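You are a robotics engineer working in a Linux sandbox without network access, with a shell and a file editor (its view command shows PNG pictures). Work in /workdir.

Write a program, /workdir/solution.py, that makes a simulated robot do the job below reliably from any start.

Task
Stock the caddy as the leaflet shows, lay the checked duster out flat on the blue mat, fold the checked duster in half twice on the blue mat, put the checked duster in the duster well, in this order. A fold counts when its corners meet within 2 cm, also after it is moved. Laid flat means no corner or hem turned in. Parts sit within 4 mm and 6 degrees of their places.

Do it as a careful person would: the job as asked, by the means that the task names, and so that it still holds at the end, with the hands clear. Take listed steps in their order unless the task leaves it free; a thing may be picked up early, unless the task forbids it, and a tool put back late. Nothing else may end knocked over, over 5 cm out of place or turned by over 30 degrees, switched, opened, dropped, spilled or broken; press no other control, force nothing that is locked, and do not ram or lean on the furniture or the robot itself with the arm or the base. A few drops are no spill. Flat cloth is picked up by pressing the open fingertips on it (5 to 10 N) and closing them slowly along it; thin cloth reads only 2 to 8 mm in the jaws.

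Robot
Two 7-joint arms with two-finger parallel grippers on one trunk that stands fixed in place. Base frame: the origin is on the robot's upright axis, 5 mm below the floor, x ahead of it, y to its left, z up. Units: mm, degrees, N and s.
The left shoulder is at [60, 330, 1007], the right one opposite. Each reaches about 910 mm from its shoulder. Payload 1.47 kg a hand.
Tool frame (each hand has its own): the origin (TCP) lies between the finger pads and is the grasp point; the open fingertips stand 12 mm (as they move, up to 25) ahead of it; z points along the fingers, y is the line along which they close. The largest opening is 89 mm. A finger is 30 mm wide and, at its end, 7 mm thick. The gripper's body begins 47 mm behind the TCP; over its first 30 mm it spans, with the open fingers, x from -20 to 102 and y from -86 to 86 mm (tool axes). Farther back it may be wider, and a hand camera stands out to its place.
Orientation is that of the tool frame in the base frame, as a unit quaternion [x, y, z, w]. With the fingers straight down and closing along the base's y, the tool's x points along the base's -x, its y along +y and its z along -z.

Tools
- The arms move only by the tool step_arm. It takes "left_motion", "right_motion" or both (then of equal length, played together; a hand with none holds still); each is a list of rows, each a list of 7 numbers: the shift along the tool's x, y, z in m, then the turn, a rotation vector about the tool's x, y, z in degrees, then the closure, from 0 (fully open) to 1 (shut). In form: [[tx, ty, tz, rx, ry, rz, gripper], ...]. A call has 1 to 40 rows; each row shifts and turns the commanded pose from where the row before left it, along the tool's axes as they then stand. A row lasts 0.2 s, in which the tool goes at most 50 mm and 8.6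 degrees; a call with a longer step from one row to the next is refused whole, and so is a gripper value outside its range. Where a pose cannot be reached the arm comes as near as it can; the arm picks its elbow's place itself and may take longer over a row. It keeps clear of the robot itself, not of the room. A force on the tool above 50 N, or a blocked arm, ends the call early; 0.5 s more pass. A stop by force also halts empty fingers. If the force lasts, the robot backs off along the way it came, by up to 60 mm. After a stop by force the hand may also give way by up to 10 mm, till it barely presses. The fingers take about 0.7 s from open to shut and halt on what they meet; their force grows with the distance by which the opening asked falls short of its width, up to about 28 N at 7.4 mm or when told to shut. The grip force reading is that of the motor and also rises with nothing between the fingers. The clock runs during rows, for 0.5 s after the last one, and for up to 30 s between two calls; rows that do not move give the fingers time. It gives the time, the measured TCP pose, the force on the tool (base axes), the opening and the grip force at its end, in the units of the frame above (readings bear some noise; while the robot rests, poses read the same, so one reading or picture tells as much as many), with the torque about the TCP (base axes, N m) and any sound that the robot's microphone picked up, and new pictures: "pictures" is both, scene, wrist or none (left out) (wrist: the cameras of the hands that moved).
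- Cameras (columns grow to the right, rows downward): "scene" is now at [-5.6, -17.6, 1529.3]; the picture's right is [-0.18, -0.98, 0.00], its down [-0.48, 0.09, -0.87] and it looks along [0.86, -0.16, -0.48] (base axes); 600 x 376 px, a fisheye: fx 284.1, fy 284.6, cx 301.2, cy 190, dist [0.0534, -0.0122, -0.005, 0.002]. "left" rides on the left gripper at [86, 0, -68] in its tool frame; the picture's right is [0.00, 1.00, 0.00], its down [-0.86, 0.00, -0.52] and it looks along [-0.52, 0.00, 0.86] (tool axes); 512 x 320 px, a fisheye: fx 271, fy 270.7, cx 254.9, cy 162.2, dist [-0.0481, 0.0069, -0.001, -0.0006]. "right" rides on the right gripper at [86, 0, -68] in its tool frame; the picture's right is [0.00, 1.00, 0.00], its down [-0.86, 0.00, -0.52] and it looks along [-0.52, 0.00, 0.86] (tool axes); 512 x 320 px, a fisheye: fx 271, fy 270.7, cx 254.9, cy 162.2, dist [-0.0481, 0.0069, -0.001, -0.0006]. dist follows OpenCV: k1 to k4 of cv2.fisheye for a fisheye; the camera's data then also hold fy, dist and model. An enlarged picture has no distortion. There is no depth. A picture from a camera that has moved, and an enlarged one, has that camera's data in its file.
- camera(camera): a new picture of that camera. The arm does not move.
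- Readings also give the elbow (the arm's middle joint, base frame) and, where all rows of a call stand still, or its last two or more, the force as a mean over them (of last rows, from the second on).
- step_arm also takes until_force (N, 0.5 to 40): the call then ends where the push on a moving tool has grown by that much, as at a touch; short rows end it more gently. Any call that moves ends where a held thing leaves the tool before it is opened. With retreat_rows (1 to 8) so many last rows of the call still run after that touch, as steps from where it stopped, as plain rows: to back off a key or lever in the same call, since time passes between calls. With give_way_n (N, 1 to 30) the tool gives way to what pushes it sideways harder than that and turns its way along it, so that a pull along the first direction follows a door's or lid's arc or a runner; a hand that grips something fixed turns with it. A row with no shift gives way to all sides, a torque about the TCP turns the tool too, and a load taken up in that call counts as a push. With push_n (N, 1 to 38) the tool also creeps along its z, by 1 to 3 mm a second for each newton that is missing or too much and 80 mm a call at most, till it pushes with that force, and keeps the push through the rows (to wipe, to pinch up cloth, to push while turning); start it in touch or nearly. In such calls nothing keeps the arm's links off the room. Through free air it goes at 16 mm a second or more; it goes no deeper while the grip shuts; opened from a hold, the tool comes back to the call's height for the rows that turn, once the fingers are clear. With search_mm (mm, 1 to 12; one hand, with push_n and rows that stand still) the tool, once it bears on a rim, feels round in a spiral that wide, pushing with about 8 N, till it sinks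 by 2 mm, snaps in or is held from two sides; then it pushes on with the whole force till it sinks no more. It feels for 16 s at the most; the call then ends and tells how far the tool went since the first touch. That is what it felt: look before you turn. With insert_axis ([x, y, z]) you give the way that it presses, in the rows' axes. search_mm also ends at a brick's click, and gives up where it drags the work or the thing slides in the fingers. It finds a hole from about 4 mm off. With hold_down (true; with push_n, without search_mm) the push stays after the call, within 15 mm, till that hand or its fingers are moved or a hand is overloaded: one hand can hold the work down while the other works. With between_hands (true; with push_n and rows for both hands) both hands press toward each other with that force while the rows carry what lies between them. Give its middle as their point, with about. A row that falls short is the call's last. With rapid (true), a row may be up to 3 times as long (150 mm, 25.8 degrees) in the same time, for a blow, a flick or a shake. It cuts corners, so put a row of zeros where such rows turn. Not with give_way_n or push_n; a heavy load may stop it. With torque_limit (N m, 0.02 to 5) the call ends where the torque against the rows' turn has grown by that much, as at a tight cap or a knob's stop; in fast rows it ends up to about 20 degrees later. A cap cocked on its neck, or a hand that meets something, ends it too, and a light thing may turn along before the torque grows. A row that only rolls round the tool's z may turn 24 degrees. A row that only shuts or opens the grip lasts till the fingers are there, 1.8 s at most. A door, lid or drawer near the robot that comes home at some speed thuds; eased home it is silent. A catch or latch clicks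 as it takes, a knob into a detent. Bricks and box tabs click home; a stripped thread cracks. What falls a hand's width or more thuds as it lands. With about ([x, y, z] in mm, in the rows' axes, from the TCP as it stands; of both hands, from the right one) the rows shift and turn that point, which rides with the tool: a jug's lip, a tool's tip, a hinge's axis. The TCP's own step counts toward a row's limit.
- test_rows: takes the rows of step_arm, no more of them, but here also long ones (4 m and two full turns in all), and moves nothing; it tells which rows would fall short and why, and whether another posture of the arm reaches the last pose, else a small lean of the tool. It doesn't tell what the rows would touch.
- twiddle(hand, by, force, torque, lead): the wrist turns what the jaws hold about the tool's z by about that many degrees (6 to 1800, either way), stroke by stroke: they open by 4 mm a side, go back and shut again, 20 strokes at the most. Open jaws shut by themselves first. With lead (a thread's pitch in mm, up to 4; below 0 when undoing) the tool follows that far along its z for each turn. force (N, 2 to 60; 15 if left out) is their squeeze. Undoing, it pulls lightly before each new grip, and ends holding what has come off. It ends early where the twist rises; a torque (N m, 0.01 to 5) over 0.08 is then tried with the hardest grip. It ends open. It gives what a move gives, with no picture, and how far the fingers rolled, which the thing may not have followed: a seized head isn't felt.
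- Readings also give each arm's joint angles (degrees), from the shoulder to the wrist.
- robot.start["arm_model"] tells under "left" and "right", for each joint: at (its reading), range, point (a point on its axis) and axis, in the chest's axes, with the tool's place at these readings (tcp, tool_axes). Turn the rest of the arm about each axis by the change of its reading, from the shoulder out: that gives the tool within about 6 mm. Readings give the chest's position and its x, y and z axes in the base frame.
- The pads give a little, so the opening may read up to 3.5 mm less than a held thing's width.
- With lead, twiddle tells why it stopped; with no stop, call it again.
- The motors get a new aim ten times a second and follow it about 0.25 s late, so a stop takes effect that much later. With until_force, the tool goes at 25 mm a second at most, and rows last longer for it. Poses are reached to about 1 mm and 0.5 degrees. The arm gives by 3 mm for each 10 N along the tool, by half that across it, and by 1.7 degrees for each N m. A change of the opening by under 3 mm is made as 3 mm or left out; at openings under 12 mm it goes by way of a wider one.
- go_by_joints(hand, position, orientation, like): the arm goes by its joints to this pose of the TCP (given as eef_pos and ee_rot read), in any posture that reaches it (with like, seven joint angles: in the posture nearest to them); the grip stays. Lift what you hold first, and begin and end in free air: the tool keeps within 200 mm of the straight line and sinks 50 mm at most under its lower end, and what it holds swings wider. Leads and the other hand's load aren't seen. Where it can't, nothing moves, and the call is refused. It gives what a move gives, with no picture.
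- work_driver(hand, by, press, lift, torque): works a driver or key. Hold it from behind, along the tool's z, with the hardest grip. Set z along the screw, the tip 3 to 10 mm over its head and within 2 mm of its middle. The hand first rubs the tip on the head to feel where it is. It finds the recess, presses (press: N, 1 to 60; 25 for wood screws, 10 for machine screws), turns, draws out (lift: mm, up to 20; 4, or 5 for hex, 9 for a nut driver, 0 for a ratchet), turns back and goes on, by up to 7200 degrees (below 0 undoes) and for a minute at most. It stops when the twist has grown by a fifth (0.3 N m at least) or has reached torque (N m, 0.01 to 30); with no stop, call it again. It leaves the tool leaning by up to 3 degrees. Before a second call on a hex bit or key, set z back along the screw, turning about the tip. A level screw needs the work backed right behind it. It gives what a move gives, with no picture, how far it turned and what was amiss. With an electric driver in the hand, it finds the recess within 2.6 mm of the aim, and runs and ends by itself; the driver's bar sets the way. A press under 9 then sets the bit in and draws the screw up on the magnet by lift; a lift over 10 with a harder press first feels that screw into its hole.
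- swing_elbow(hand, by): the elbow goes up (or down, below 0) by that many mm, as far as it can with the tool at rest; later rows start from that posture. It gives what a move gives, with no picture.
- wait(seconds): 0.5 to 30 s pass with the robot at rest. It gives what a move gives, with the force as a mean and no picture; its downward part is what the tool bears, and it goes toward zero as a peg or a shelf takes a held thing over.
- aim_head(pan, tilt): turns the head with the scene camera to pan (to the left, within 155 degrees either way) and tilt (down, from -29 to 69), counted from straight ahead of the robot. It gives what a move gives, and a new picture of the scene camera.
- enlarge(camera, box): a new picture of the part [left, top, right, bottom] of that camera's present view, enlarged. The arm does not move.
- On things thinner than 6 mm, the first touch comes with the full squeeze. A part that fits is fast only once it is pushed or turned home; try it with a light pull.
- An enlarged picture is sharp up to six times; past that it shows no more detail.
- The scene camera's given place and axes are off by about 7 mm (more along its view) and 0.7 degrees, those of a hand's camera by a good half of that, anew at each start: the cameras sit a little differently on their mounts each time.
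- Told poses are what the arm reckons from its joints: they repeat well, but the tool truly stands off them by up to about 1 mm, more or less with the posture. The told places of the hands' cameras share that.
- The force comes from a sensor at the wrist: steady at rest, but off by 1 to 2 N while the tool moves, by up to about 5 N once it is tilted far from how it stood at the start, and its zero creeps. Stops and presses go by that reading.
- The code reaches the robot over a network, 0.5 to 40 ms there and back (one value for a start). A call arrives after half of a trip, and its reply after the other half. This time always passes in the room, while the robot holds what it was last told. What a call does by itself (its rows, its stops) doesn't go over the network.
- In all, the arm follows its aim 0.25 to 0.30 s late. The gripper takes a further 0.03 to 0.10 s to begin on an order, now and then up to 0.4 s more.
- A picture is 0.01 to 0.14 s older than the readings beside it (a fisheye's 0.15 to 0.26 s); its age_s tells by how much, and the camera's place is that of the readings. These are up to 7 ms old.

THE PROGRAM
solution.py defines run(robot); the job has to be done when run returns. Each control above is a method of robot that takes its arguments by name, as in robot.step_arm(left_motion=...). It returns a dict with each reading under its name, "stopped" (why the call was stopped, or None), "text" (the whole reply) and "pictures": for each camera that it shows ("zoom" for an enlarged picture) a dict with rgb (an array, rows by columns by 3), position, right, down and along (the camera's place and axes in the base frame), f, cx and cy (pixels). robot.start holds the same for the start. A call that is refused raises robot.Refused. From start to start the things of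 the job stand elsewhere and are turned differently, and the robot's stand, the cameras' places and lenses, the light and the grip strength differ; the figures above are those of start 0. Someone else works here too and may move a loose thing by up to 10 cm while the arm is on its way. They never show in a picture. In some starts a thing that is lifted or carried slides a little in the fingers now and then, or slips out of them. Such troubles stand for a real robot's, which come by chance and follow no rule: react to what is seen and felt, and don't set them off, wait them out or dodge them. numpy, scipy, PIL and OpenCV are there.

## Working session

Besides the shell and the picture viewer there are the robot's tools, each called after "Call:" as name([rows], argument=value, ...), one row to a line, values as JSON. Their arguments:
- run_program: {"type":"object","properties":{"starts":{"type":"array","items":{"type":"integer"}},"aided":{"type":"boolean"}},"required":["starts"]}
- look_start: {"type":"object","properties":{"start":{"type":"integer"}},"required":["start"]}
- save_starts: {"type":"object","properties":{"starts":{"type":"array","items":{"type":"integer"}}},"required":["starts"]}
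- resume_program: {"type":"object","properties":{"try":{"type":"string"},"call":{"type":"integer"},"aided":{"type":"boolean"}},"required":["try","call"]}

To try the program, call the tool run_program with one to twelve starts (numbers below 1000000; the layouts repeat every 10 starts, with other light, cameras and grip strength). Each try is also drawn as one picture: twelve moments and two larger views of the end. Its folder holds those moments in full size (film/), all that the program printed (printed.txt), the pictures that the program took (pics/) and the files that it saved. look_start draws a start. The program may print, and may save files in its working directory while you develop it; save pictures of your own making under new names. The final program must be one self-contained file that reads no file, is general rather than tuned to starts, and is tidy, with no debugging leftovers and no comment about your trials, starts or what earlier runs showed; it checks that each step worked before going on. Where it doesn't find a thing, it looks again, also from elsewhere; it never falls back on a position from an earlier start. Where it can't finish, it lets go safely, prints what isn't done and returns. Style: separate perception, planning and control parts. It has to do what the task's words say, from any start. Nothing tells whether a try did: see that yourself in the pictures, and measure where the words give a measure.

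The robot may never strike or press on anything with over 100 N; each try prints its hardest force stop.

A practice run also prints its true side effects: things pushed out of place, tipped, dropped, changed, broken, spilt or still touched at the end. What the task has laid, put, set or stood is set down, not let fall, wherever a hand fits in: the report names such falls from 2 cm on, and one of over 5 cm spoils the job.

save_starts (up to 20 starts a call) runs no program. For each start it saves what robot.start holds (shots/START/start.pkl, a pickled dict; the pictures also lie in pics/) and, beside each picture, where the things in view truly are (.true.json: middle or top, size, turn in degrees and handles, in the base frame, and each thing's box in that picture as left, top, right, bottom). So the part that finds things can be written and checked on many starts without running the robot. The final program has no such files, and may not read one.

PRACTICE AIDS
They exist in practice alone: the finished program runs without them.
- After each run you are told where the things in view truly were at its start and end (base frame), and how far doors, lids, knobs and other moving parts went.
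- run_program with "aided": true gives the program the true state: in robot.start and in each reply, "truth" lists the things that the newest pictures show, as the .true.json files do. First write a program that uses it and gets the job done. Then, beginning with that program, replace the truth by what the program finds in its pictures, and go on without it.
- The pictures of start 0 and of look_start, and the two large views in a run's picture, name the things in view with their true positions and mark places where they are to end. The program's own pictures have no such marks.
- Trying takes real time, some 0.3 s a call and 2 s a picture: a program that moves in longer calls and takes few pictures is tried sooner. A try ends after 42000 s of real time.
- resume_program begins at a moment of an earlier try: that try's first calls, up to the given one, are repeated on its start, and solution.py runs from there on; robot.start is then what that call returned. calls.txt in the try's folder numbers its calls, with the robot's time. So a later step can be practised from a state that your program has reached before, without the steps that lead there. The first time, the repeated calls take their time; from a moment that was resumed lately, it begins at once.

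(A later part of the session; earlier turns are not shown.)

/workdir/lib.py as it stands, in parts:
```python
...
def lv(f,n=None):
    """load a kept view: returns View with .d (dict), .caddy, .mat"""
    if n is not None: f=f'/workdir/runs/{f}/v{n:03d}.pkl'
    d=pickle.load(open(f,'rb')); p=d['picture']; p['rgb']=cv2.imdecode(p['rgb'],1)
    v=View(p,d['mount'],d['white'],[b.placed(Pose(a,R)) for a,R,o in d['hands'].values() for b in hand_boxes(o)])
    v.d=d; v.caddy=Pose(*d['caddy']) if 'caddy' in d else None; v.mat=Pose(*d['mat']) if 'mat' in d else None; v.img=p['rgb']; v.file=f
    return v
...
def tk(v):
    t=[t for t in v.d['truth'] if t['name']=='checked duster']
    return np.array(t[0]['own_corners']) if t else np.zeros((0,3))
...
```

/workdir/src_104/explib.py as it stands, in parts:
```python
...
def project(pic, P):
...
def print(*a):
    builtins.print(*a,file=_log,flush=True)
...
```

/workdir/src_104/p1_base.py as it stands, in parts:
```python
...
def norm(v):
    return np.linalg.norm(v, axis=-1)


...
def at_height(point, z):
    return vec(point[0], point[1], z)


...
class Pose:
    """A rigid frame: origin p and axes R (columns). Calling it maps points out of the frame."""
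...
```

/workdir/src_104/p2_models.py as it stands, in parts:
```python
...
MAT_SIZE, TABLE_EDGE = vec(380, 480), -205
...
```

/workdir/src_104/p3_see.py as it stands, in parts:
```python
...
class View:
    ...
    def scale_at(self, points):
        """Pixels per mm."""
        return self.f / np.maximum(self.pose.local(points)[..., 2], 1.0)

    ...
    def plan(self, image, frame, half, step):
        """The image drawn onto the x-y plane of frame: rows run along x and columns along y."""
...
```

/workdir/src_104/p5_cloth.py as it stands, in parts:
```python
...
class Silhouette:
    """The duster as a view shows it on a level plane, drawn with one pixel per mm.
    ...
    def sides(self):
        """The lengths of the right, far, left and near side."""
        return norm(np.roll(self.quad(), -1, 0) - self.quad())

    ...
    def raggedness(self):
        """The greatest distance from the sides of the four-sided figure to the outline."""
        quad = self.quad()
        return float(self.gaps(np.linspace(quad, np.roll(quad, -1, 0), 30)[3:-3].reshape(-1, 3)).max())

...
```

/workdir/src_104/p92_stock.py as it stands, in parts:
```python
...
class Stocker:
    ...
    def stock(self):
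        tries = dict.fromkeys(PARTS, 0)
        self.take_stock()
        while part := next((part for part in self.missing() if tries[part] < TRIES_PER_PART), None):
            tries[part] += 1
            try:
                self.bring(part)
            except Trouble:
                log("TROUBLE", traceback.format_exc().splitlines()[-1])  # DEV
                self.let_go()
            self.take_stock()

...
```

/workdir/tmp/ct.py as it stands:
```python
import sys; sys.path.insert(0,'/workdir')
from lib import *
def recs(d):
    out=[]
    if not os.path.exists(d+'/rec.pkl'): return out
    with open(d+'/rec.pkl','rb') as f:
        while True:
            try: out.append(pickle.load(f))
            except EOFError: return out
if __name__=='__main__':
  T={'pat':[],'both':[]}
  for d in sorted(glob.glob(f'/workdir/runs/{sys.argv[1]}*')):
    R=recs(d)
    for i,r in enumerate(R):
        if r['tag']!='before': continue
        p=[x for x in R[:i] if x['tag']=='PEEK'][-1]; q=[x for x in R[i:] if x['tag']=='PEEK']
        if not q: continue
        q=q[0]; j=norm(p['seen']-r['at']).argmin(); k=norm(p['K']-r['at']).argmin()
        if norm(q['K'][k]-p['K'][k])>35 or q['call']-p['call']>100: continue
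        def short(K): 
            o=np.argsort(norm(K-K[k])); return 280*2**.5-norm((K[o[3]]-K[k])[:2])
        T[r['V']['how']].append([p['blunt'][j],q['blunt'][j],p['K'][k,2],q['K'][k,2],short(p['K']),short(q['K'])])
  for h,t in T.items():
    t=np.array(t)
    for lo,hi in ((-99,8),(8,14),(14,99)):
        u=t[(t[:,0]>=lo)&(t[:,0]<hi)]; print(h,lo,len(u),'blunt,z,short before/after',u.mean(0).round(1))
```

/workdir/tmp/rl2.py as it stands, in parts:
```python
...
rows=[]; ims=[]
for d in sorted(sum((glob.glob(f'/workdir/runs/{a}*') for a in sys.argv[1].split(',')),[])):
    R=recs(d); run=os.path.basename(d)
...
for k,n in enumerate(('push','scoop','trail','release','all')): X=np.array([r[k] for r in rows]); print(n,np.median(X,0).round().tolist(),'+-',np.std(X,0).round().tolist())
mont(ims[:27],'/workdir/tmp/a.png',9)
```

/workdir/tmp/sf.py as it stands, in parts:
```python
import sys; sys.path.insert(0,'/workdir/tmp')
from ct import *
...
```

```bash
cd /workdir; cat src/p4_parts.py src/p7_partplan.py
```

```text
# ======================================================================================
# Perception: the parts
# ======================================================================================

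SURE, LIKELY = 0.76, 0.55


def best_of(results):
    """The best of some (score, pose) pairs."""
    return max([(0.0, None), *results], key=lambda result: result[0])


def seen_edges(part, view, pose, others, marked=True):
    """The points of the part's edges that the view shows (in the part's frame), their pixels and the normals there."""
    points, directions = part.contour(pose.local(view.pose.p), marked)
    seen = view.sees(pose(points), others)
    return points[seen], *edge_normals(view, pose(points[seen]), directions[seen] @ pose.R.T)


def fit_part(part, views, pose_of, prior, others, reaches, marked=True):
    """Fits pose_of(x) to the edges in the views, searching within each of reaches (mm) in turn."""
    x = np.zeros(len(prior))
    for reach in reaches:
        pose, marks = pose_of(x), []
        for view in views:
            points, pixels, normals = seen_edges(part, view, pose, others, marked)
            scale = view.scale_at(pose.p)
            found, contrast = find_edges(view, pixels, normals, max(2.0, reach * scale))
            clear = contrast > 0.015
            marks.append((view, points[clear], found[clear], normals[clear] / np.sqrt(scale)))

        def misses(y):
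            moved = pose_of(y)
            return np.concatenate([np.sum((v.project(moved(p)) - f) * n, -1) for v, p, f, n in marks])

        x = solve(misses, x, prior, max(1.2, reach), rounds=2)
    return pose_of(x)


def colour_match(part, view, pose, others):
    """How much of the part's skin shows its colour, and (area, darkness) of its mark on each face that shows it.

    Faces seen at a flat angle count little, because they mirror their surroundings.
    """
    local, weights, faces = part.skin(pose.local(view.pose.p))
    weights = weights * np.interp(weights, (0.3, 0.65), (0.05, 1)) * view.sees(pose(local), others)
    pixels = view.project(pose(local))
    marked = part.mark.distance(local) < 1 if part.mark else np.zeros(len(local), bool)
    if weights[~marked].sum() < 8:
        return 0.0, []
    value, marks = sample(view.value, pixels), []
    for face in np.unique(faces):
        on, off = ((faces == face) & (weights > 0) & side for side in (marked, ~marked))
        if min(on.sum(), off.sum()) > 12:
            marks.append((weights[on].sum(), 1 - np.percentile(value[on], 40) / (np.median(value[off]) + 1)))
    return np.average(sample(view.likeness(part.colour), pixels), weights=weights * ~marked), marks


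def colour_score(part, views, pose, others):
    matches = [colour_match(part, view, pose, others) for view in views]
    areas, darkness = np.transpose([(8, 0.32), *(mark for _, marks in matches for mark in marks)])
    return np.mean([fill for fill, _ in matches]) * np.average(np.interp(darkness, (0.05, 0.35), (0.5, 1)), weights=areas)


def edge_score(part, view, pose, others):
    """The share of the part's visible edges that the picture shows.

    Edges that coincide in the picture count once, and those that run in a rare direction count more.
    """
    _, pixels, normals = seen_edges(part, view, pose, others)
    if len(pixels) < 8:
        return 0.0
    scale = view.scale_at(pose.p)
    slack = max(1.2, (0.7 + part.rounding / 2) * scale)
    found, contrast = find_edges(view, pixels, normals, 2 * slack)
    shown = np.clip(contrast / 0.015 - 0.7, 0, 1) * (norm(found - pixels) < slack)
    weights = 1 / np.exp(-(norm(pixels[:, None] - pixels) / (3.5 * scale)) ** 2).sum(1)
    weights /= np.sqrt((normals @ normals.T) ** 8 @ weights)
    in_sight = len(pixels) / len(part.contour(pose.local(view.pose.p), True)[0])
    return np.average(shown, weights=weights) * min(in_sight / 0.4, 1)


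def part_score(part, views, pose, others):
    """How well the views bear a pose out, from 0 to 1."""
    return colour_score(part, views, pose, others) * np.mean([edge_score(part, view, pose, others) for view in views])


def right_way_up(part, views, pose, others, like=None):
    """Of the poses that fill the same space, the one that the mark shows; in doubt as like, or else upright."""
    def preference(option):
        if like is None:
            return 0.03 * option.R[2, 2]
        return 0.08 * option.R[:, 2] @ like.R[:, 2] + 0.01 * option.R[:, 0] @ like.R[:, 0]

    return max(part.lookalikes(pose), key=lambda option: part_score(part, views, option, others) + preference(option))


def resting_turns(part, propped):
    """The turns in which the part may lie: about level, or propped up at any angle."""
    if propped:
        tilts = [(a, b) for a in range(-45, 46, 15) for b in range(-45, 46, 15) if 15 < np.hypot(a, b) < 55]
        return [turn_z(yaw) @ turn([*tilt, 0]) @ R for R in part.ways_to_lie() for yaw in range(0, 180, 12) for tilt in tilts]
    level, uneven = [(0, 0)], [(0, 0), (0, -12), (0, 12), (-14, 0), (14, 0)]
    return [turn_z(yaw) @ turn([*tilt, 0]) @ R for R in part.ways_to_lie() for yaw in np.arange(0, 180, 7.5)
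            for tilt in (level if part.height(R) > part.size.min() + 1 else uneven)]


def edge_layers(view, shrink):
    """How strongly the shrunken picture shows an edge, in one layer for every 15 degrees of its normal."""
    picture = np.log(cv2.resize(view.rgb, None, fx=shrink, fy=shrink, interpolation=cv2.INTER_AREA) + 15)
    across, down = (cv2.Sobel(picture, cv2.CV_32F, *order) for order in ((1, 0), (0, 1)))
    slopes = np.array([norm(across * c + down * s) for c, s, _ in map(toward, range(0, 180, 15))], np.float32)
    strength = np.clip(2 * (slopes - 1.5 * np.roll(slopes, 6, 0)), 0, 1)
    return (ndimage.maximum_filter(strength, (1, 3, 3)) * 2 + strength) / 3


def sightings(part, view, ground, turns):
    """Slides the part's shape over the view in each of the turns; gives (score, turn, pixel), the best first."""
    level = ground.level + 25
    shrink = 0.6 / float(view.scale_at(view.on_level(view.centre, level)))
    colour = cv2.resize(view.likeness(part.colour), None, fx=shrink, fy=shrink, interpolation=cv2.INTER_AREA)
    colour *= ground.bears(view.on_level(np.indices(colour.shape[::-1]).T / shrink, ground.level))
    tile, border, found = 56, 70, []
    layers = np.pad([*edge_layers(view, shrink), colour], ((0, 0), (border, border + tile), (border, border + tile)))
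    tiles = np.lib.stride_tricks.sliding_window_view(layers, (tile, tile), axis=(1, 2))

    def mean_over(layer, offsets):
        cells = np.rint(np.clip(offsets * shrink, -border, border)).astype(int) + border + corner
        return tiles[layer, cells[:, 1], cells[:, 0]].mean(0)

    for corner in map(np.array, itertools.product(range(0, colour.shape[1], tile), range(0, colour.shape[0], tile))):
        if mean_over(-1, np.zeros((1, 2))).sum() < 25:
            continue
        pixel = (corner + tile / 2) / shrink
        middle = view.on_level(pixel, level)
        for R in turns:
            pose = Pose(middle, R)
            points, directions = (a[::2] for a in part.contour(pose.local(view.pose.p)))
            pixels, normals = edge_normals(view, pose(points), directions @ R.T)
            edges = mean_over(np.rint(np.arctan2(normals[:, 1], normals[:, 0]) * 12 / np.pi).astype(int) % 12, pixels - pixel)
            skin = part.skin(pose.local(view.pose.p))[0]
            fill = mean_over(-1, view.project(pose(skin[::len(skin) // 23 + 1])) - pixel)
            _, score, _, place = cv2.minMaxLoc(edges * np.minimum(fill, 0.75))
            found.append((score, R, (corner + place + 0.5) / shrink - 0.5))
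    return sorted(found, key=lambda sighting: -sighting[0])


def gaps_below(part, pose, ground):
    """How far each half of the part hovers above the ground. Its outermost 3.5 mm are not counted."""
    core = pose(part.faces[0] * (1 - 7 / part.size))
    lengthwise = pose.R[:, (part.size * (1 - np.abs(pose.R[2]))).argmax()]
    return [ground.clearance(core[side * (core - pose.p) @ lengthwise >= 0]) - 3.5 for side in (1, -1)]


def settled(part, view, pixel, R, ground):
    """The pose with this turn that lies as far along a pixel's line of sight as the ground lets it."""
    poses = [Pose(view.on_level(pixel, ground.level + part.height(R) / 2 + rise), R) for rise in range(110)]
    return next((pose for pose in poses if min(gaps_below(part, pose, ground)) > -0.5), poses[0])


def resting_guesses(part, view, ground, propped, count=10):
    """The likeliest distinct poses."""
    kept = []
    for _, R, pixel in sightings(part, view, ground, resting_turns(part, propped)):
        shape = R * part.size @ R.T + 20 * isinstance(part, Rod) * np.outer(R[:, 2], UP)
        if all(norm(pixel - other) > 8 or np.abs(shape - known).max() > 14 for other, known, _ in kept):
            kept.append((pixel, shape, R))
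        if len(kept) == count:
            break
    return [settled(part, view, pixel, R, ground) for pixel, _, R in kept]


def refine_part(part, views, pose, others, like=None):
    """Fits a pose that is near the truth; gives its score and the pose.

    One view alone leaves the height as it is, and leaves a level part level.
    """
    others = [box for box in others if box.distance(pose.p) < 160]
    tilt = 0.7 if len(views) == 1 and np.abs(pose.R[2]).max() > 0.995 else 4
    prior = (4, 4, 0.2 if len(views) == 1 else 3, tilt, tilt, 4)

    def around(start):
        return lambda x: Pose(start.p + x[:3], turn(x[3:]) @ start.R)

    if like is None:
        pose = fit_part(part, views, around(pose), prior, others, (5, 3), marked=False)
    pose = fit_part(part, views, around(right_way_up(part, views, pose, others, like)), prior, others, (4, 3, 2, 1))
    return part_score(part, views, pose, others), pose


def polish_part(part, views, found, others):
    """Improves a score and pose by fitting anew from poses all round it."""
    for _ in range(3):
        pose = found[1]
        starts = [pose * Pose(R=turn(step * axis)) for step in (-7, 7) for axis in np.eye(3)]
        starts += [pose.shifted(7 * toward(angle)) for angle in range(0, 360, 90)]
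        if len(views) > 1:
            starts += [pose.shifted(step * unit(pose.p - views[0].pose.p)) for step in (-21, -14, -7, 7, 14, 21)]
        best = best_of(refine_part(part, views, start, others, like=pose) for start in starts)
        if best[0] < found[0] + 0.02:
            break
        found = best
    return found


def search_part(part, views, ground, others, propped):
    """Looks for a part in any resting pose in the first view; gives the best score and pose over all views.

    It counts against a pose if the part would not be borne at both ends, or would be perched on something.
    """
    def weighed(score, pose):
        unborne = np.abs(gaps_below(part, pose, ground)).max() - 3
        perched = pose.p[2] - part.height(pose.R) / 2 - ground.level + TABLE_LEVEL
        return score - 0.01 * np.clip(unborne, 0, 12) - 0.01 * np.clip(perched + 3, 0, 7), pose

    def resettled(pose):
        return refine_part(part, views, settled(part, views[0], views[0].project(pose.p), pose.R, ground), others, like=pose)

    results = [refine_part(part, views, guess, others) for guess in resting_guesses(part, views[0], ground, propped)]
    for found in sorted(results, key=lambda result: -result[0])[:3]:
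        if found[0] > 0.3 and best_of(weighed(*result) for result in results)[0] < 0.87:
            found = polish_part(part, views, found, others)
            results += [found, resettled(found[1])]
    return best_of(weighed(*result) for result in results)


def find_part(part, views, hints, ground, others, propped=False):
    """A part's score and pose: at one of the hinted poses if the views bear that out, else wherever it is found."""
    best = best_of(refine_part(part, views, hint, others, like=hint) for hint in hints)
    if len(views) > 1 and best[1]:
        best = polish_part(part, views, best, others)
    for first in range(len(views)):
        if best[0] < SURE:
            score, pose = search_part(part, views[first:] + views[:first], ground, others, propped)
            alike = pose and best[1] and part.box(best[1]).distance(part.box(pose).corners()).max() < 6.5
            best = (score, pose) if score > best[0] + (0.2 if alike and best[0] > LIKELY else 0.03) else best
    return best


def held_part(part, view, tool, hold, others):
    """A part's score and its pose in the tool's frame: hold, unless a slip along the pads fits clearly better."""
    def fitted(slip):
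        def pose_of(x):
            return tool * Pose(x[:3] + [slip[0], 0, slip[1]], turn(x[3:] + [0, slip[2], 0])) * hold

        return fit_part(part, [view], pose_of, prior, others, (4, 2.5, 1.5, 1, 0.7))

    best = part_score(part, [view], tool * hold, others), hold
    if isinstance(part, Rod):
        prior, slips = (0.05, 0.3, 4, 0.2, 0.05, 0.2), [(0, along, 0) for along in range(-14, 43, 4)]
    else:
        prior, slips = (2, 0.3, 3, 0.2, 1, 0.2), itertools.product(range(-14, 15, 7), range(-7, 43, 7), range(-30, 31, 10))
    for slip in sorted(slips, key=lambda slip: norm(slip * vec(1, 0.3, 0.8))):
        if best[0] > 0.85:
            break
        pose = fitted(slip)
        score = part_score(part, [view], pose, others)
        if score > best[0] + 0.05:
            best = score, tool.inverse() * pose
    return best


# ======================================================================================
# Planning: moving the parts
# ======================================================================================

PICK_SLACK, RELEASE_SLACK, STRAIGHT_RISE, MOST_TILT = 20, 6, 40, 58


@dataclass(eq=False)
class Grasp:
    """The tool's pose in a part's frame, the width between the jaws, and how much speaks against it."""
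    tool: Pose
    width: float
    cost: float


@dataclass
class Transfer:
    """One pick and place: the tool's pose at both ends, and the part's pose at the goal."""
    hand: str
    grasp: Grasp
    pick: Pose
    place: Pose
    goal: Pose
    cost: float


def grasps_along(part, closing, way):
    """The grasps with the fingers along way; good ones are well on the pads and near the middle."""
    body, width = part.box(Pose()), float(closing @ part.size)
    touched, enough = (Box.spanning((-2, 2), (-8, 8), (-52, 27)), 90) if isinstance(part, Rod) else (body, 600)
    R = np.column_stack([np.cross(closing, way), closing, way])
    tips = np.array(list(itertools.product(*(np.unique(np.linspace(-s / 2, s / 2, 11 + 2 * int(s / 40)))
                                             for s in part.size * (1 - closing)))))
    pads = tips[:, None] + np.array(list(itertools.product(range(-14, 15, 2), [0], range(-35, 0, 2)))) @ R.T
    on = touched.distance(pads) < 0
    cover = 4 * on.sum(1) / enough
    skin = (part.edges[0] - tips[:, None]) @ R
    depth = np.where(np.abs(skin[..., 0]) < 12 - skin[..., 2] / 5, -skin[..., 2], 0).max(1)
    lever = norm((pads * on[..., None]).sum(1)) / np.maximum(on.sum(1), 1)
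    costs = 70 * np.maximum(1 - cover, 0) + 0.2 * lever + 0.3 * np.abs(tips @ R[:, 0]) + 0.3 * np.abs(depth - 46)
    return [Grasp(Pose(tips[k] - fingertip_lead(width) * way, R), width, costs[k])
            for k in np.flatnonzero((cover > 0.38) & (depth < 52))]


@functools.lru_cache(maxsize=None)
def grasps_of(part):
    """All grasps of a part, their directions, and the corners of their fingertips."""
    axes = [1] if isinstance(part, Rod) else np.flatnonzero(part.size < MAX_OPENING - PICK_SLACK)
    grasps = [grasp for closing in np.eye(3)[axes] for angle in range(0, 360, 6)
              for grasp in grasps_along(part, closing, turn(angle * closing) @ np.roll(closing, 1))]
    corners = [g.tool([(x, side * (g.width / 2 + 9), fingertip_lead(g.width)) for x in (-15, 15) for side in (-1, 1)])
               for g in grasps]
    return grasps, np.array([grasp.tool.R[:, 2] for grasp in grasps]), np.array(corners)


def has_room(hand, tool, width, slack, relief):
    """Whether the hand can come straight down to this pose, and open and shut there."""
    return (reachable(hand, tool.shifted(STRAIGHT_RISE * UP)) and reachable(hand, tool)
            and all(relief.under_hand(tool, opening) > 1 for opening in (width + slack, width)))


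class Berth:
    """A pose in which a part rests or is to rest, and the ways in which the hands can hold it there."""

    def __init__(self, part, pose, relief, slack):
        self.part, self.pose, self.relief, self.slack = part, pose, relief, slack
        self.spun, self.known = [pose * Pose(R=turn_z(spin)) for spin in part.spins], {}
        _, ways, corners = grasps_of(part)
        self.tilts = np.min([np.where(relief.clearance(spun(corners)) > 1, np.degrees(np.arccos(-0.9999 * ways @ spun.R[2])), 180)
                             for spun in self.spun], axis=0)

    def hold(self, hand, grasp):
        """The hand's best option with this grasp, or None."""
        if (hand, grasp) not in self.known:
            tools = [tool for spun in self.spun if -(tool := spun * grasp.tool).R[2, 2] > np.cos(np.radians(MOST_TILT))]
            options = [Option(hand, tool, 0.08 * abs(wrist_roll(hand, tool)) + 0.3 * max(40 - spare, 0))
                       for tool in tools if (spare := spare_reach(hand, tool)) > 0]
            self.known[hand, grasp] = next((option for option in sorted(options, key=lambda option: option.cost)
                                            if has_room(hand, option.pose, grasp.width, self.slack, self.relief)), None)
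        return self.known[hand, grasp]


def seat_berth(part, caddy, relief):
    return Berth(part, part.seat(caddy).shifted(part.slide * UP), relief, RELEASE_SLACK)


def plan_transfer(start, goal):
    """The best single pick and place between two berths, or None."""
    grasps, best = grasps_of(start.part)[0], None
    costs = np.array([grasp.cost for grasp in grasps]) + (start.tilts ** 2 + goal.tilts ** 2) / 100
    for k in sorted(np.flatnonzero(np.maximum(start.tilts, goal.tilts) < MOST_TILT), key=costs.__getitem__):
        if best and best.cost < costs[k] + 5:
            break
        for hand in HANDS:
            place = goal.hold(hand, grasps[k])
            pick = place and start.hold(hand, grasps[k])
            if pick and (not best or costs[k] + pick.cost + place.cost < best.cost):
                best = Transfer(hand, grasps[k], pick.pose, place.pose, goal.pose, costs[k] + pick.cost + place.cost)
    return best


def stopovers(part, caddy, relief):
    """Berths in the empty duster well, where a part can be put down for a new grip."""
    ups = {(round(R[2, 2]), round(part.height(R))): R for R in QUARTER_TURNS if not isinstance(part, Rod) or R[2, 0]}
    poses = [caddy * Pose([0, 15, part.height(R) / 2], turn_z(yaw) @ R) for R in ups.values()
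             for yaw in range(0, 180 if R[2, 2] else 360, 45)]
    return [Berth(part, pose, relief, PICK_SLACK) for pose in poses if relief.clearance(pose(part.faces[0])) > -1]


def plan_stocking(part, pose, caddy, relief):
    """The first transfer of the shortest series that brings the part to its seat."""
    start, seat = Berth(part, pose, relief, PICK_SLACK), seat_berth(part, caddy, relief)
    reached, waiting = {seat: 0.0}, None
    for _ in range(4):
        firsts = [(t.cost + cost, t) for berth, cost in reached.items() if (t := plan_transfer(start, berth))]
        if firsts:
            return min(firsts, key=lambda first: first[0])[1]
        waiting = [berth for berth in waiting or stopovers(part, caddy, relief) if berth not in reached]
        onward = {berth: [t.cost + cost for known, cost in reached.items() if (t := plan_transfer(berth, known))]
                  for berth in waiting}
        reached = {berth: min(costs) for berth, costs in onward.items() if costs}
    raise Trouble(f"the {part.name} cannot be gripped where it lies")


def carrying_height(hand, part, grasp, ends, relief):
    """The lowest height of the TCP at which the hand and the part pass over everything between two tool poses."""
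    load = np.vstack([grasp.tool.local(part.faces[0]), hand_points(round(grasp.width))])
    level = max(end.p[2] for end in ends) + STRAIGHT_RISE
    knots = [tool_coordinates(hand, within_reach(hand, Pose(at_height(end.p, level + 60), end.R))) for end in ends]
    gap = min(relief.clearance(tool_pose(at_height(c, level), c[3], c[4:])(load)) for c in np.linspace(*knots, 40))
    return level + max(40 - gap, 0)


def resting_place(hand, part, hold, width, caddy, relief):
    """The most upright tool pose that puts a part down in the well, however it sits in the jaws."""
    tools = [spun * hold.inverse() for berth in stopovers(part, caddy, relief) for spun in berth.spun
             if has_room(hand, spun * hold.inverse(), width, RELEASE_SLACK, relief)]
    if not tools:
        raise Trouble(f"the {part.name} sits askew in the jaws")
    return min(tools, key=lambda tool: tool.R[2, 2])
```

```bash
cd /workdir; cat src/p92_stock.py; ./build.sh final; python3 - <<'E'
import ast,re,collections
s=open('/workdir/solution.py').read(); t=ast.parse(s)
names=collections.Counter(re.findall(r'[A-Za-z_][A-Za-z_0-9]*',re.sub(r'"""[\s\S]*?"""|#.*','',s)))
for n in ast.walk(t):
    if isinstance(n,(ast.FunctionDef,ast.ClassDef)) and names[n.name]<2: print('unused def',n.name)
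    if isinstance(n,ast.Name) and isinstance(n.ctx,ast.Store) and names[n.id]<2: print('unused name',n.id,n.lineno)
    if isinstance(n,ast.Attribute) and isinstance(n.ctx,ast.Store) and names[n.attr]<2: print('unused attr',n.attr,n.lineno)
    if isinstance(n,ast.alias) and names[n.asname or n.name]<2: print('unused import',n.name)
    if isinstance(n,ast.FunctionDef):
        st={x.id for x in ast.walk(n) if isinstance(x,ast.Name) and isinstance(x.ctx,ast.Store)}|{a.arg for a in n.args.args}
        ld={x.id for x in ast.walk(n) if isinstance(x,ast.Name) and isinstance(x.ctx,ast.Load)}
        u=st-ld-{'_','self'}
        if u: print('unused local',n.name,u)
print([(i+1,len(l)) for i,l in enumerate(s.split('\n')) if len(l)>120].__len__(), max(map(len,s.split('\n'))))
print([w for w in ('DEV','log','record','traceback','pickle','truth') if names[w]])
E
```

```text
# ======================================================================================
# The job: stocking the caddy
# ======================================================================================

OVER_ALL_PARTS, TRIES_PER_PART = 160, 9
TILE_PLACES = (70, -230, 370, -500)


class Stocker:
    """Brings each part to its seat."""

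    def __init__(self, site):
        self.site, self.arms, self.cameras = site, site.arms, site.cameras
        self.tiles = {}

    def stock(self):
        tries = dict.fromkeys(PARTS, 0)
        self.take_stock()
        while part := next((part for part in self.missing() if tries[part] < TRIES_PER_PART), None):
            tries[part] += 1
            try:
                self.bring(part)
            except Trouble:
                log("TROUBLE", traceback.format_exc().splitlines()[-1])  # DEV
                self.let_go()
            self.take_stock()

    def missing(self):
        poses = self.site.parts
        return [part for part in PARTS if part not in poses or not part.is_seated(poses[part], self.site.caddy)]

    def tile(self, y):
        if y not in self.tiles:
            DEV["tag"] = "tile"  # DEV
            self.tiles[y] = self.cameras.look("scene", self.site.caddy([-60, y, 20]), 280)
        return self.tiles[y]

    def take_stock(self):
        """Looks from the head where the caddy and all parts are now."""
        site = self.site
        self.arms.park(PARKED)
        self.tiles.clear()
        site.follow_caddy(self.tile(TILE_PLACES[0]))
        for part in PARTS:
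            self.look_for(part, ((self.tile(y), propped) for propped in (False, True) for y in TILE_PLACES))
        log("STOCK", DEV["n"], off_truth(site.caddy, "duster well"), " ".join(f"{p.colour}:{DEV['scores'][p]:.2f}{'S' * (p not in self.missing())}/{part_error(p, site.parts.get(p))}" for p in PARTS))  # DEV

    def look_for(self, part, searches):
        """Goes through the searches until one shows the part for sure, and notes its likeliest pose."""
        site, best = self.site, (LIKELY, None)
        for view, propped in searches:
            score, pose = self.find(part, [view], propped)
            if score > best[0] and view.within(view.project(part.box(pose).corners())).all():
                best = score, pose
                if score > SURE or part.is_seated(pose, site.caddy):
                    break
        site.parts.pop(part, None)
        if best[1]:
            site.parts[part] = best[1]
        DEV.setdefault("scores", {})[part] = best[0]  # DEV

    def find(self, part, views, propped):
        site = self.site
        hints = part.usual_poses(site.caddy) + [pose for known, pose in site.parts.items() if known is part]
        return find_part(part, views, hints, site.relief(without=part, margin=0), site.obstacles(without=part), propped)

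    def sweep(self):
        """Searches with the hands' cameras, which see behind what hides a part from the head."""
        for hand, spots in (("left", ((-150, 0), (50, 0), (50, 280), (-150, 280))), ("right", ((-150, -260), (30, -260)))):
            for spot in spots:
                place = self.site.caddy([*spot, 0])
                self.arms.travel({hand: tool_pose(place + [-40, 0, OVER_ALL_PARTS + 60], 0, (15, 0))}, settle=3)
                view = self.cameras.look(hand, place, 220)
                yield from ((view, propped) for propped in (False, True))
            self.arms.park(PARKED)

    def bring(self, part):
        """Moves a part to its seat, or to where it can be gripped better."""
        if part not in self.site.parts:
            self.look_for(part, self.sweep())
            self.arms.park(PARKED)
        if part not in self.site.parts:
            raise Trouble(f"the {part.name} is not to be seen")
        relief = self.site.relief(without=part, margin=0)
        transfer = self.inspect(part, relief)
        hold = self.pick(part, transfer)
        ends = transfer.pick, transfer.place
        level = carrying_height(transfer.hand, part, transfer.grasp, ends, relief)
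        self.arms.move({transfer.hand: [*(Pose(at_height(end.p, level), end.R) for end in ends),
                                        transfer.place.shifted((part.mouth + STRAIGHT_RISE) * UP)]}, speed=110, settle=3)
        self.put(part, transfer, hold, relief)
        self.site.parts[part] = transfer.goal

    def inspect(self, part, relief):
        """Looks at the part from two sides, one of them close above, and plans its transfer."""
        site, place, best = self.site, self.site.parts[part].p, (0.0, None)
        draft = plan_stocking(part, site.parts[part], site.caddy, relief)
        DEV["tag"] = "close"  # DEV
        hand, views = draft.hand, [self.cameras.look("scene", place, 130)]
        self.arms.closure[hand] = 0.0
        for spin in (0, -np.copysign(100, wrist_roll(hand, draft.pick))):
            yaw = tool_coordinates(hand, draft.pick)[3] + spin
            above = tool_pose(at_height(place, site.caddy.p[2] + OVER_ALL_PARTS), yaw)
            self.arms.travel({hand: [above.shifted(40 * UP), above]}, settle=3)
            DEV["tag"] = "above"  # DEV
            views.append(self.cameras.look(hand, place, 120))
            best = max(best, self.find(part, views[-2:], propped=bool(spin)), key=lambda found: found[0])
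            log("inspect", DEV["n"], part.name, best[0], part_error(part, best[1], True))  # DEV
            if best[0] > SURE:
                break
        if best[0] < LIKELY:
            raise Trouble(f"the {part.name} is not where it was")
        site.parts[part] = best[1]
        transfer = plan_stocking(part, best[1], site.caddy, relief)
        if transfer.hand != hand:
            self.arms.park(PARKED)
        return transfer

    def pick(self, part, transfer):
        """Grips the part and lifts it; gives its presumed pose in the tool's frame."""
        arms, hand, pose, width = self.arms, transfer.hand, transfer.pick, transfer.grasp.width
        log("pick", hand, width, transfer.grasp.tool([0, 0, fingertip_lead(width)]), tool_coordinates(hand, pose)[3:], tool_coordinates(hand, transfer.place)[3:], self.site.caddy.local(transfer.goal.p))  # DEV
        arms.closure[hand] = closure_for(width + PICK_SLACK)
        arms.move({hand: Pose(at_height(pose.p, self.site.caddy.p[2] + OVER_ALL_PARTS), pose.R)})
        arms.touch(hand, [within_reach(hand, pose.shifted(rise * UP)) for rise in (STRAIGHT_RISE, 0)], 4)
        log("   at", arms.pose(hand).p - pose.p, angle_between(arms.pose(hand).R, pose.R), arms.force(hand))  # DEV
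        if norm(arms.pose(hand).p - pose.p) > 4:
            raise Trouble("something is in the fingers' way")
        arms.grip({hand: width - part.squeeze}, rows=4)
        hold = transfer.grasp.tool.inverse().shifted(arms.pose(hand).local(pose.p) * (1, 0, 1))
        arms.move({hand: pose.shifted(STRAIGHT_RISE * UP)}, speed=45, settle=0)
        log("   held", arms.opening(hand), arms.state[f"{hand}_grip_force"], arms.force(hand))  # DEV
        if abs(arms.opening(hand) - width + 1) > 3.5:
            raise Trouble(f"the {part.name} is not between the fingers")
        return hold

    def put(self, part, transfer, hold, relief):
        """Sets the part down as it sits in the jaws by now; if it does not go home, it goes into the well."""
        arms, hand, width = self.arms, transfer.hand, transfer.grasp.width
        goal = transfer.place * transfer.grasp.tool.inverse()
        for attempt in range(3):
            sure, hold = self.check_hold(part, hand, hold)
            place = goal * hold.inverse()
            if not (sure and has_room(hand, place.shifted(2 * UP), width, RELEASE_SLACK, relief)):
                break
            above = within_reach(hand, place.shifted((part.mouth + 8) * UP))
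            arms.touch(hand, above, 5)
            if self.lower(hand, place, feel=attempt > 0):
                return self.release(hand)
            arms.move({hand: above.shifted(10 * UP)}, speed=45, settle=3)
        self.set_aside(hand, resting_place(hand, part, hold, width, self.site.caddy, relief))

    def check_hold(self, part, hand, hold):
        """Whether the hand's camera shows how the part sits, and its pose in the tool's frame: hold, unless it has slid."""
        tool = self.arms.pose(hand)
        DEV["tag"] = "held"  # DEV
        score, seen = held_part(part, self.cameras.look(hand, tool(hold.p), 85), tool, hold, self.site.obstacles(part))
        log("   hold", DEV["n"], score, seen([0, 0, -part.size[2] / 2]) - hold([0, 0, -part.size[2] / 2]), angle_between(seen.R, hold.R), "true", part_error(part, tool * hold, True), "seen", part_error(part, tool * seen))  # DEV
        return score > 0.45, seen if norm(part.box(seen).corners() - part.box(hold).corners()).max() > 2.5 else hold

    def lower(self, hand, place, feel):
        """Lowers the held part gently, and may feel for the opening; tells whether it got all the way down."""
        arms = self.arms
        for force, speed in ((4, 12), (8, 6)):
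            arms.touch(hand, place.shifted(-UP), force, speed)
            log("   lowered", arms.pose(hand).p - place.p, arms.force(hand), arms.state["stopped"] is not None)  # DEV
            if arms.pose(hand).p[2] <= place.p[2] + 4:
                return True
        if feel:
            arms.play({hand: arms.still(hand, 8)}, push_n=8, search_mm=4, insert_axis=(-arms.pose(hand).R[2]).tolist())
            log("   felt", arms.pose(hand).p - place.p, arms.force(hand), arms.state["text"].splitlines()[-1][:200])  # DEV
        return arms.pose(hand).p[2] <= place.p[2] + 6

    def set_aside(self, hand, place):
        level = self.site.caddy.p[2] + OVER_ALL_PARTS + 70
        self.arms.move({hand: [Pose(at_height(pose.p, level), pose.R) for pose in (self.arms.pose(hand), place)]}, speed=110)
        self.arms.touch(hand, within_reach(hand, place), 3)
        self.release(hand)

    def release(self, hand):
        arms = self.arms
        arms.grip({hand: arms.opening(hand) + RELEASE_SLACK + 1}, rows=3)
        arms.lift([hand], STRAIGHT_RISE, 45)
        arms.lift([hand], max(self.site.caddy.p[2] + OVER_ALL_PARTS + 20 - arms.pose(hand).p[2], 1), 150)

    def let_go(self):
        """Frees the hands after a mishap: what one still holds is put into the well."""
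        arms = self.arms
        for hand in HANDS:
            if arms.opening(hand) > MAX_OPENING * (1 - arms.closure[hand]) + 1.5:
                with contextlib.suppress(Trouble):
                    self.set_aside(hand, tool_pose(self.site.caddy([0, 0, 25]), tool_coordinates(hand, arms.pose(hand))[3]))
            if arms.pose(hand).p[2] < self.site.caddy.p[2] + OVER_ALL_PARTS:
                self.release(hand)
2625 solution.py
unused def run
unused def __call__
unused def __mul__
unused local contour {'marked'}
37 134
['log']
```

```bash
cd /workdir; cat tmp/sf.py | head -30; cat > tmp/wl.py <<'E'
import sys; sys.path.insert(0,'/workdir/tmp')
from sf import *
ims=[]
for d in sorted(sum((glob.glob(f'/workdir/runs/{a}*') for a in sys.argv[1].split(',')),[])):
    for r in recs(d):
        if r['tag']!='WELL': continue
        v=lv(d.split('/')[-1],r['n']); K=tk(v); c=v.project(K.mean(0)); s=v.scale_at(K.mean(0)); h=45*s; z=300/(2*h)
        M=np.array([[z,0,150-z*c[0]],[0,z,150-z*c[1]]]); im=cv2.warpAffine(v.img,M,(300,300),flags=cv2.INTER_CUBIC)
        for k in K:
            u=(v.project(k)-c)*z+150; cv2.circle(im,(int(u[0]),int(u[1])),3,(0,0,255),-1); cv2.putText(im,str(int(k[2]-v.caddy.p[2])),(int(u[0])+4,int(u[1])),0,.4,(255,255,255))
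        cv2.putText(im,f"{d[-3:]} {norm(K[:,None]-K).max():.0f} h{norm((K[:,None]-K)[...,:2]).max():.0f}",(3,14),0,.5,(255,255,255)); ims.append(im)
while len(ims)%4: ims.append(ims[0]*0)
cv2.imwrite('/workdir/tmp/a.png',np.vstack([np.hstack(ims[i:i+4]) for i in range(0,len(ims),4)])[...,::-1])
E
python3 tmp/wl.py 104; python3 - <<'E'
import sys; sys.path.insert(0,'/workdir/tmp'); sys.argv=['x']
from sf import *
for d in sorted(glob.glob('/workdir/runs/104*')):
    R=recs(d); print(d[-3:],' '.join(f"{r['tag']}:{r['K'][:,2].round().astype(int).tolist()}".replace(' ','')+(f" open {r['open']} top {r['top']:.0f}" if r['tag']=='FLAT' else '') for r in R if r['tag'] in('FLAT','F1','F2','WELL')))
E
```

```text
import sys; sys.path.insert(0,'/workdir/tmp')
from ct import *
def f(a): return str(np.round(a).astype(int).tolist()).replace(' ','').replace('],[',' ').replace('[','').replace(']','')
def folds(run,tag):
  for d in sorted(glob.glob(f'/workdir/runs/{run}*')):
    for r in recs(d):
        if r['tag']!=tag: continue
        F=r['F']; K1=F['K1']; o=np.argsort(K1[:,0]); held,free=o[:2],o[2:]
        if tag=='F1': held=held[np.argsort(-K1[held,1])]; free=free[np.argsort(-K1[free,1])]; s=[0,1]
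        else: s=[0,0]
        yield d,r,F,held,free,s
if __name__=='__main__':
 for tag in ('F1','F2'):
  T=[]
  for d,r,F,held,free,s in folds(sys.argv[1],tag):
        G=np.array([F['grips'][h] for h in HANDS]); jaw=(F['held']-G)*[-1,1,1]
        row=[(F['K0'][held]-F['held'][s]),F['K2'][held]-np.array(F['tips2'])[s]-jaw[s],(r['K']-F['K2'])[held],F['K1'][free]-F['pulled'][s],(r['K']-F['K1'])[free],(F['aimed']-F['pulled'])[s],r['K'][held]-r['K'][free]]; T.append(row)
        if len(sys.argv)<3: print(d[-3:].strip('t'),tag,F['n0'],*F['op'],*[n+' '+f(a if n=='|ERR' else a[:,:2]) for n,a in zip(('peek','|jaw','|rel','|trk','|moved','|aimed','|ERR'),row)])
  if len(T)>2:
    for n,m,s in zip(('peek','jaw','rel','trk','moved','aimed','ERR'),np.median(T,0),1.48*np.median(np.abs(T-np.median(T,0)),0)): print('  ',n,f(m),'+-',f(s),end=';')
    print()
110 FLAT:[1,4,1,1] open 0.97 top 11 F1:[11,1,1,9] F2:[14,16,1,10] WELL:[22,30,17,21]
111 FLAT:[6,10,6,2] open 0.99 top 10 F1:[2,5,6,8] F2:[8,2,3,3] WELL:[23,18,18,18]
112 FLAT:[6,2,2,10] open 0.98 top 10 F1:[5,6,11,8] F2:[4,4,7,8] WELL:[18,19,20,23]
113 FLAT:[1,1,4,1] open 0.95 top 11 F1:[16,17,2,1] F2:[12,14,1,22] WELL:[26,31,17,36]
114 FLAT:[7,16,3,3] open 0.94 top 16 F1:[7,15,14,7] F2:[3,5,5,4] WELL:[19,24,22,21]
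115 FLAT:[2,9,3,2] open 0.92 top 17 F1:[2,9,14,10] F2:[2,13,12,9] WELL:[18,27,26,25]
116 FLAT:[17,1,1,10] open 0.94 top 17 F1:[16,17,22,10] F2:[10,10,11,16] WELL:[27,24,26,31]
117 FLAT:[1,1,1,8] open 0.97 top 8 F1:[1,12,7,5] F2:[1,3,3,3] WELL:[17,19,20,21]
118 FLAT:[10,1,1,1] open 0.98 top 10 F1:[5,10,12,1] F2:[3,6,6,19] WELL:[18,22,22,32]
119 FLAT:[1,2,4,11] open 0.96 top 11 F1:[7,12,2,7] F2:[3,2,1,4] WELL:[19,18,17,21]
122 FLAT:[3,6,9,16] open 0.98 top 16 F1:[14,7,7,15] F2:[11,5,3,9] WELL:[24,21,19,25]
124 FLAT:[2,2,13,16] open 0.97 top 16 F1:[10,18,10,10] F2:[4,2,6,3] WELL:[20,18,23,19]
```

View /workdir/tmp/a.png

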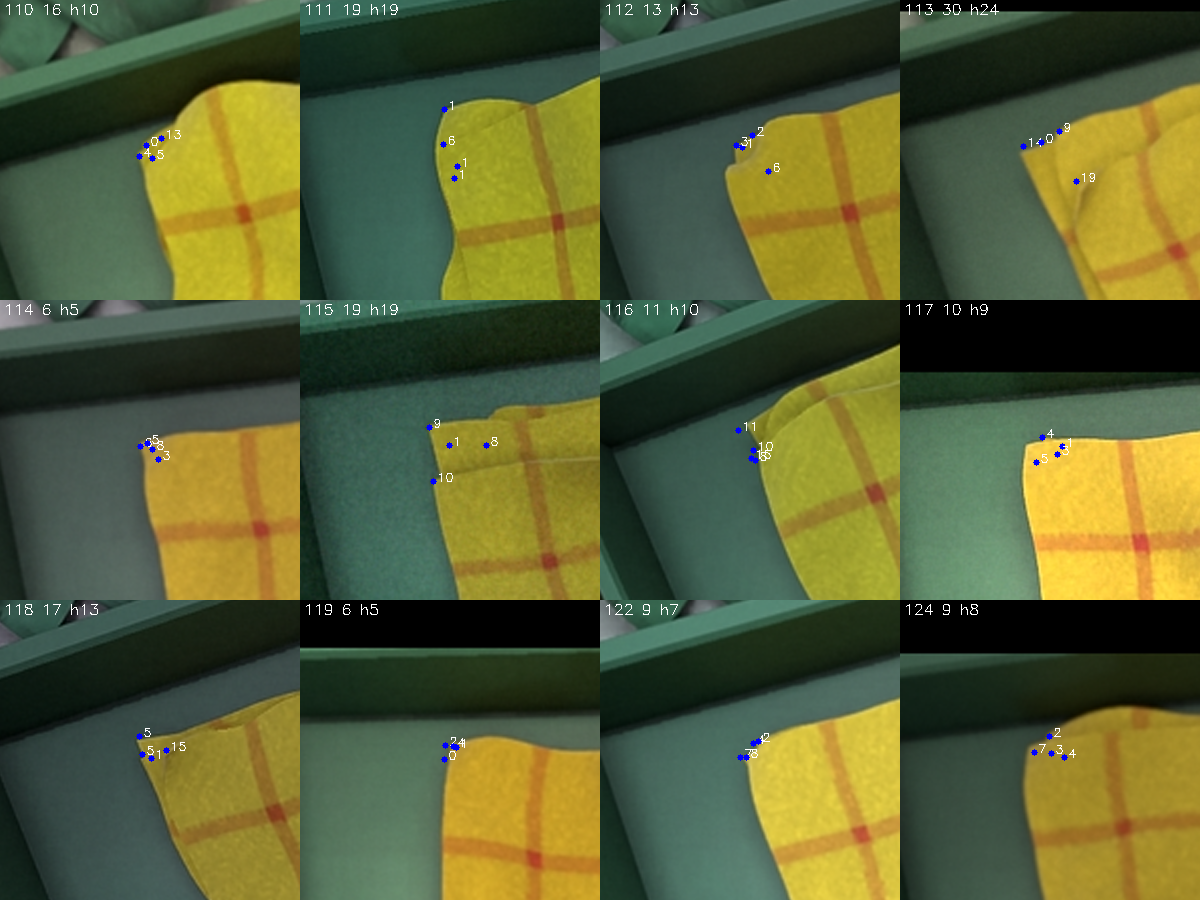

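```bash
cd /workdir; cat > tmp/fl.py <<'E'
import sys; sys.path.insert(0,'/workdir/tmp')
from sf import *
ims=[]
for d in sorted(sum((glob.glob(f'/workdir/runs/{a}*') for a in sys.argv[1].split(',')),[])):
    for r in recs(d):
        if r['tag']!='FLAT': continue
        v=lv(d.split('/')[-1],r['qn']); K=tk(v); fr=Pose(at_height(K.mean(0),v.mat.p[2]),v.mat.R)
        S=Silhouette(v,v.mat*Pose([-6,-4,0]),MAT_SIZE/2+[7,10])
        im=np.clip(v.plan(v.raw,fr,(165,165),1.1),0,255).astype(np.uint8)[::-1,::-1][:300,:300].copy()
        print(d[-3:],r['open'],round(S.share,3),S.sides().round(),round(S.raggedness()),norm(K-np.roll(K,1,0)).round(),np.round(r['blunt']))
        cv2.putText(im,f"{d[-3:]} {r['open']} {S.share:.2f}",(3,14),0,.5,(255,255,255)); ims.append(im)
while len(ims)%4: ims.append(ims[0]*0)
cv2.imwrite('/workdir/tmp/a.png',np.vstack([np.hstack(ims[i:i+4]) for i in range(0,len(ims),4)])[...,::-1])
E
python3 tmp/fl.py 104; python3 - <<'E'
import sys; sys.path.insert(0,'/workdir')
from lib import *
v=lv(sorted(glob.glob('/workdir/runs/104_start115/v*.pkl'))[-8])
print([t for t in v.d['truth'] if 'duster' in t['name']])
E
```

```text
110 0.97 1.033 [280. 293. 302. 284.] 5 [283. 285. 283. 284.] [5. 0. 6. 3.]
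111 0.99 1.058 [296. 290. 294. 293.] 6 [288. 280. 292. 291.] [ 7. 12.  4.  3.]
112 0.98 1.059 [290. 291. 302. 295.] 7 [278. 291. 285. 282.] [ 4.  3. 16.  5.]
113 0.95 1.033 [293. 284. 288. 296.] 10 [284. 284. 281. 283.] [ 2. -0.  4.  8.]
114 0.94 1.023 [287. 289. 290. 291.] 5 [281. 284. 279. 285.] [ 5.  7. 12.  7.]
115 0.92 1.007 [288. 287. 285. 285.] 8 [281. 274. 287. 273.] [6. 5. 8. 1.]
116 0.94 1.014 [284. 291. 284. 290.] 7 [280. 280. 265. 278.] [10.  8. 11.  5.]
117 0.97 1.055 [295. 295. 296. 287.] 5 [284. 291. 288. 284.] [ 2.  2. 11.  3.]
118 0.98 1.049 [294. 291. 286. 295.] 5 [275. 285. 292. 287.] [ 2. 17. -0. -1.]
119 0.96 1.038 [295. 288. 290. 290.] 6 [290. 292. 288. 285.] [2. 4. 8. 3.]
122 0.98 1.047 [294. 292. 289. 294.] 6 [285. 283. 287. 289.] [ 7.  1. 12. 11.]
124 0.97 1.051 [296. 298. 288. 286.] 5 [287. 281. 285. 283.] [ 3. 10. 12.  2.]
[{'name': 'checked duster', 'centre': [533.0, -50.0, 745.0], 'corners': [[604.0, 27.0, 741.0], [458.0, 16.0, 743.0], [471.0, -125.0, 752.0], [613.0, -120.0, 747.0]], 'top_z': 762.0, 'own_corners': [[461.0, 7.0, 730.0], [460.0, 8.0, 743.0], [458.0, 16.0, 743.0], [473.0, 7.0, 744.0]], 'lies_open': 0.25}, {'name': 'duster well', 'top': [698.0, 306.0, 755.0], 'size': [210.0, 210.0], 'yaw': -85.0}]
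```

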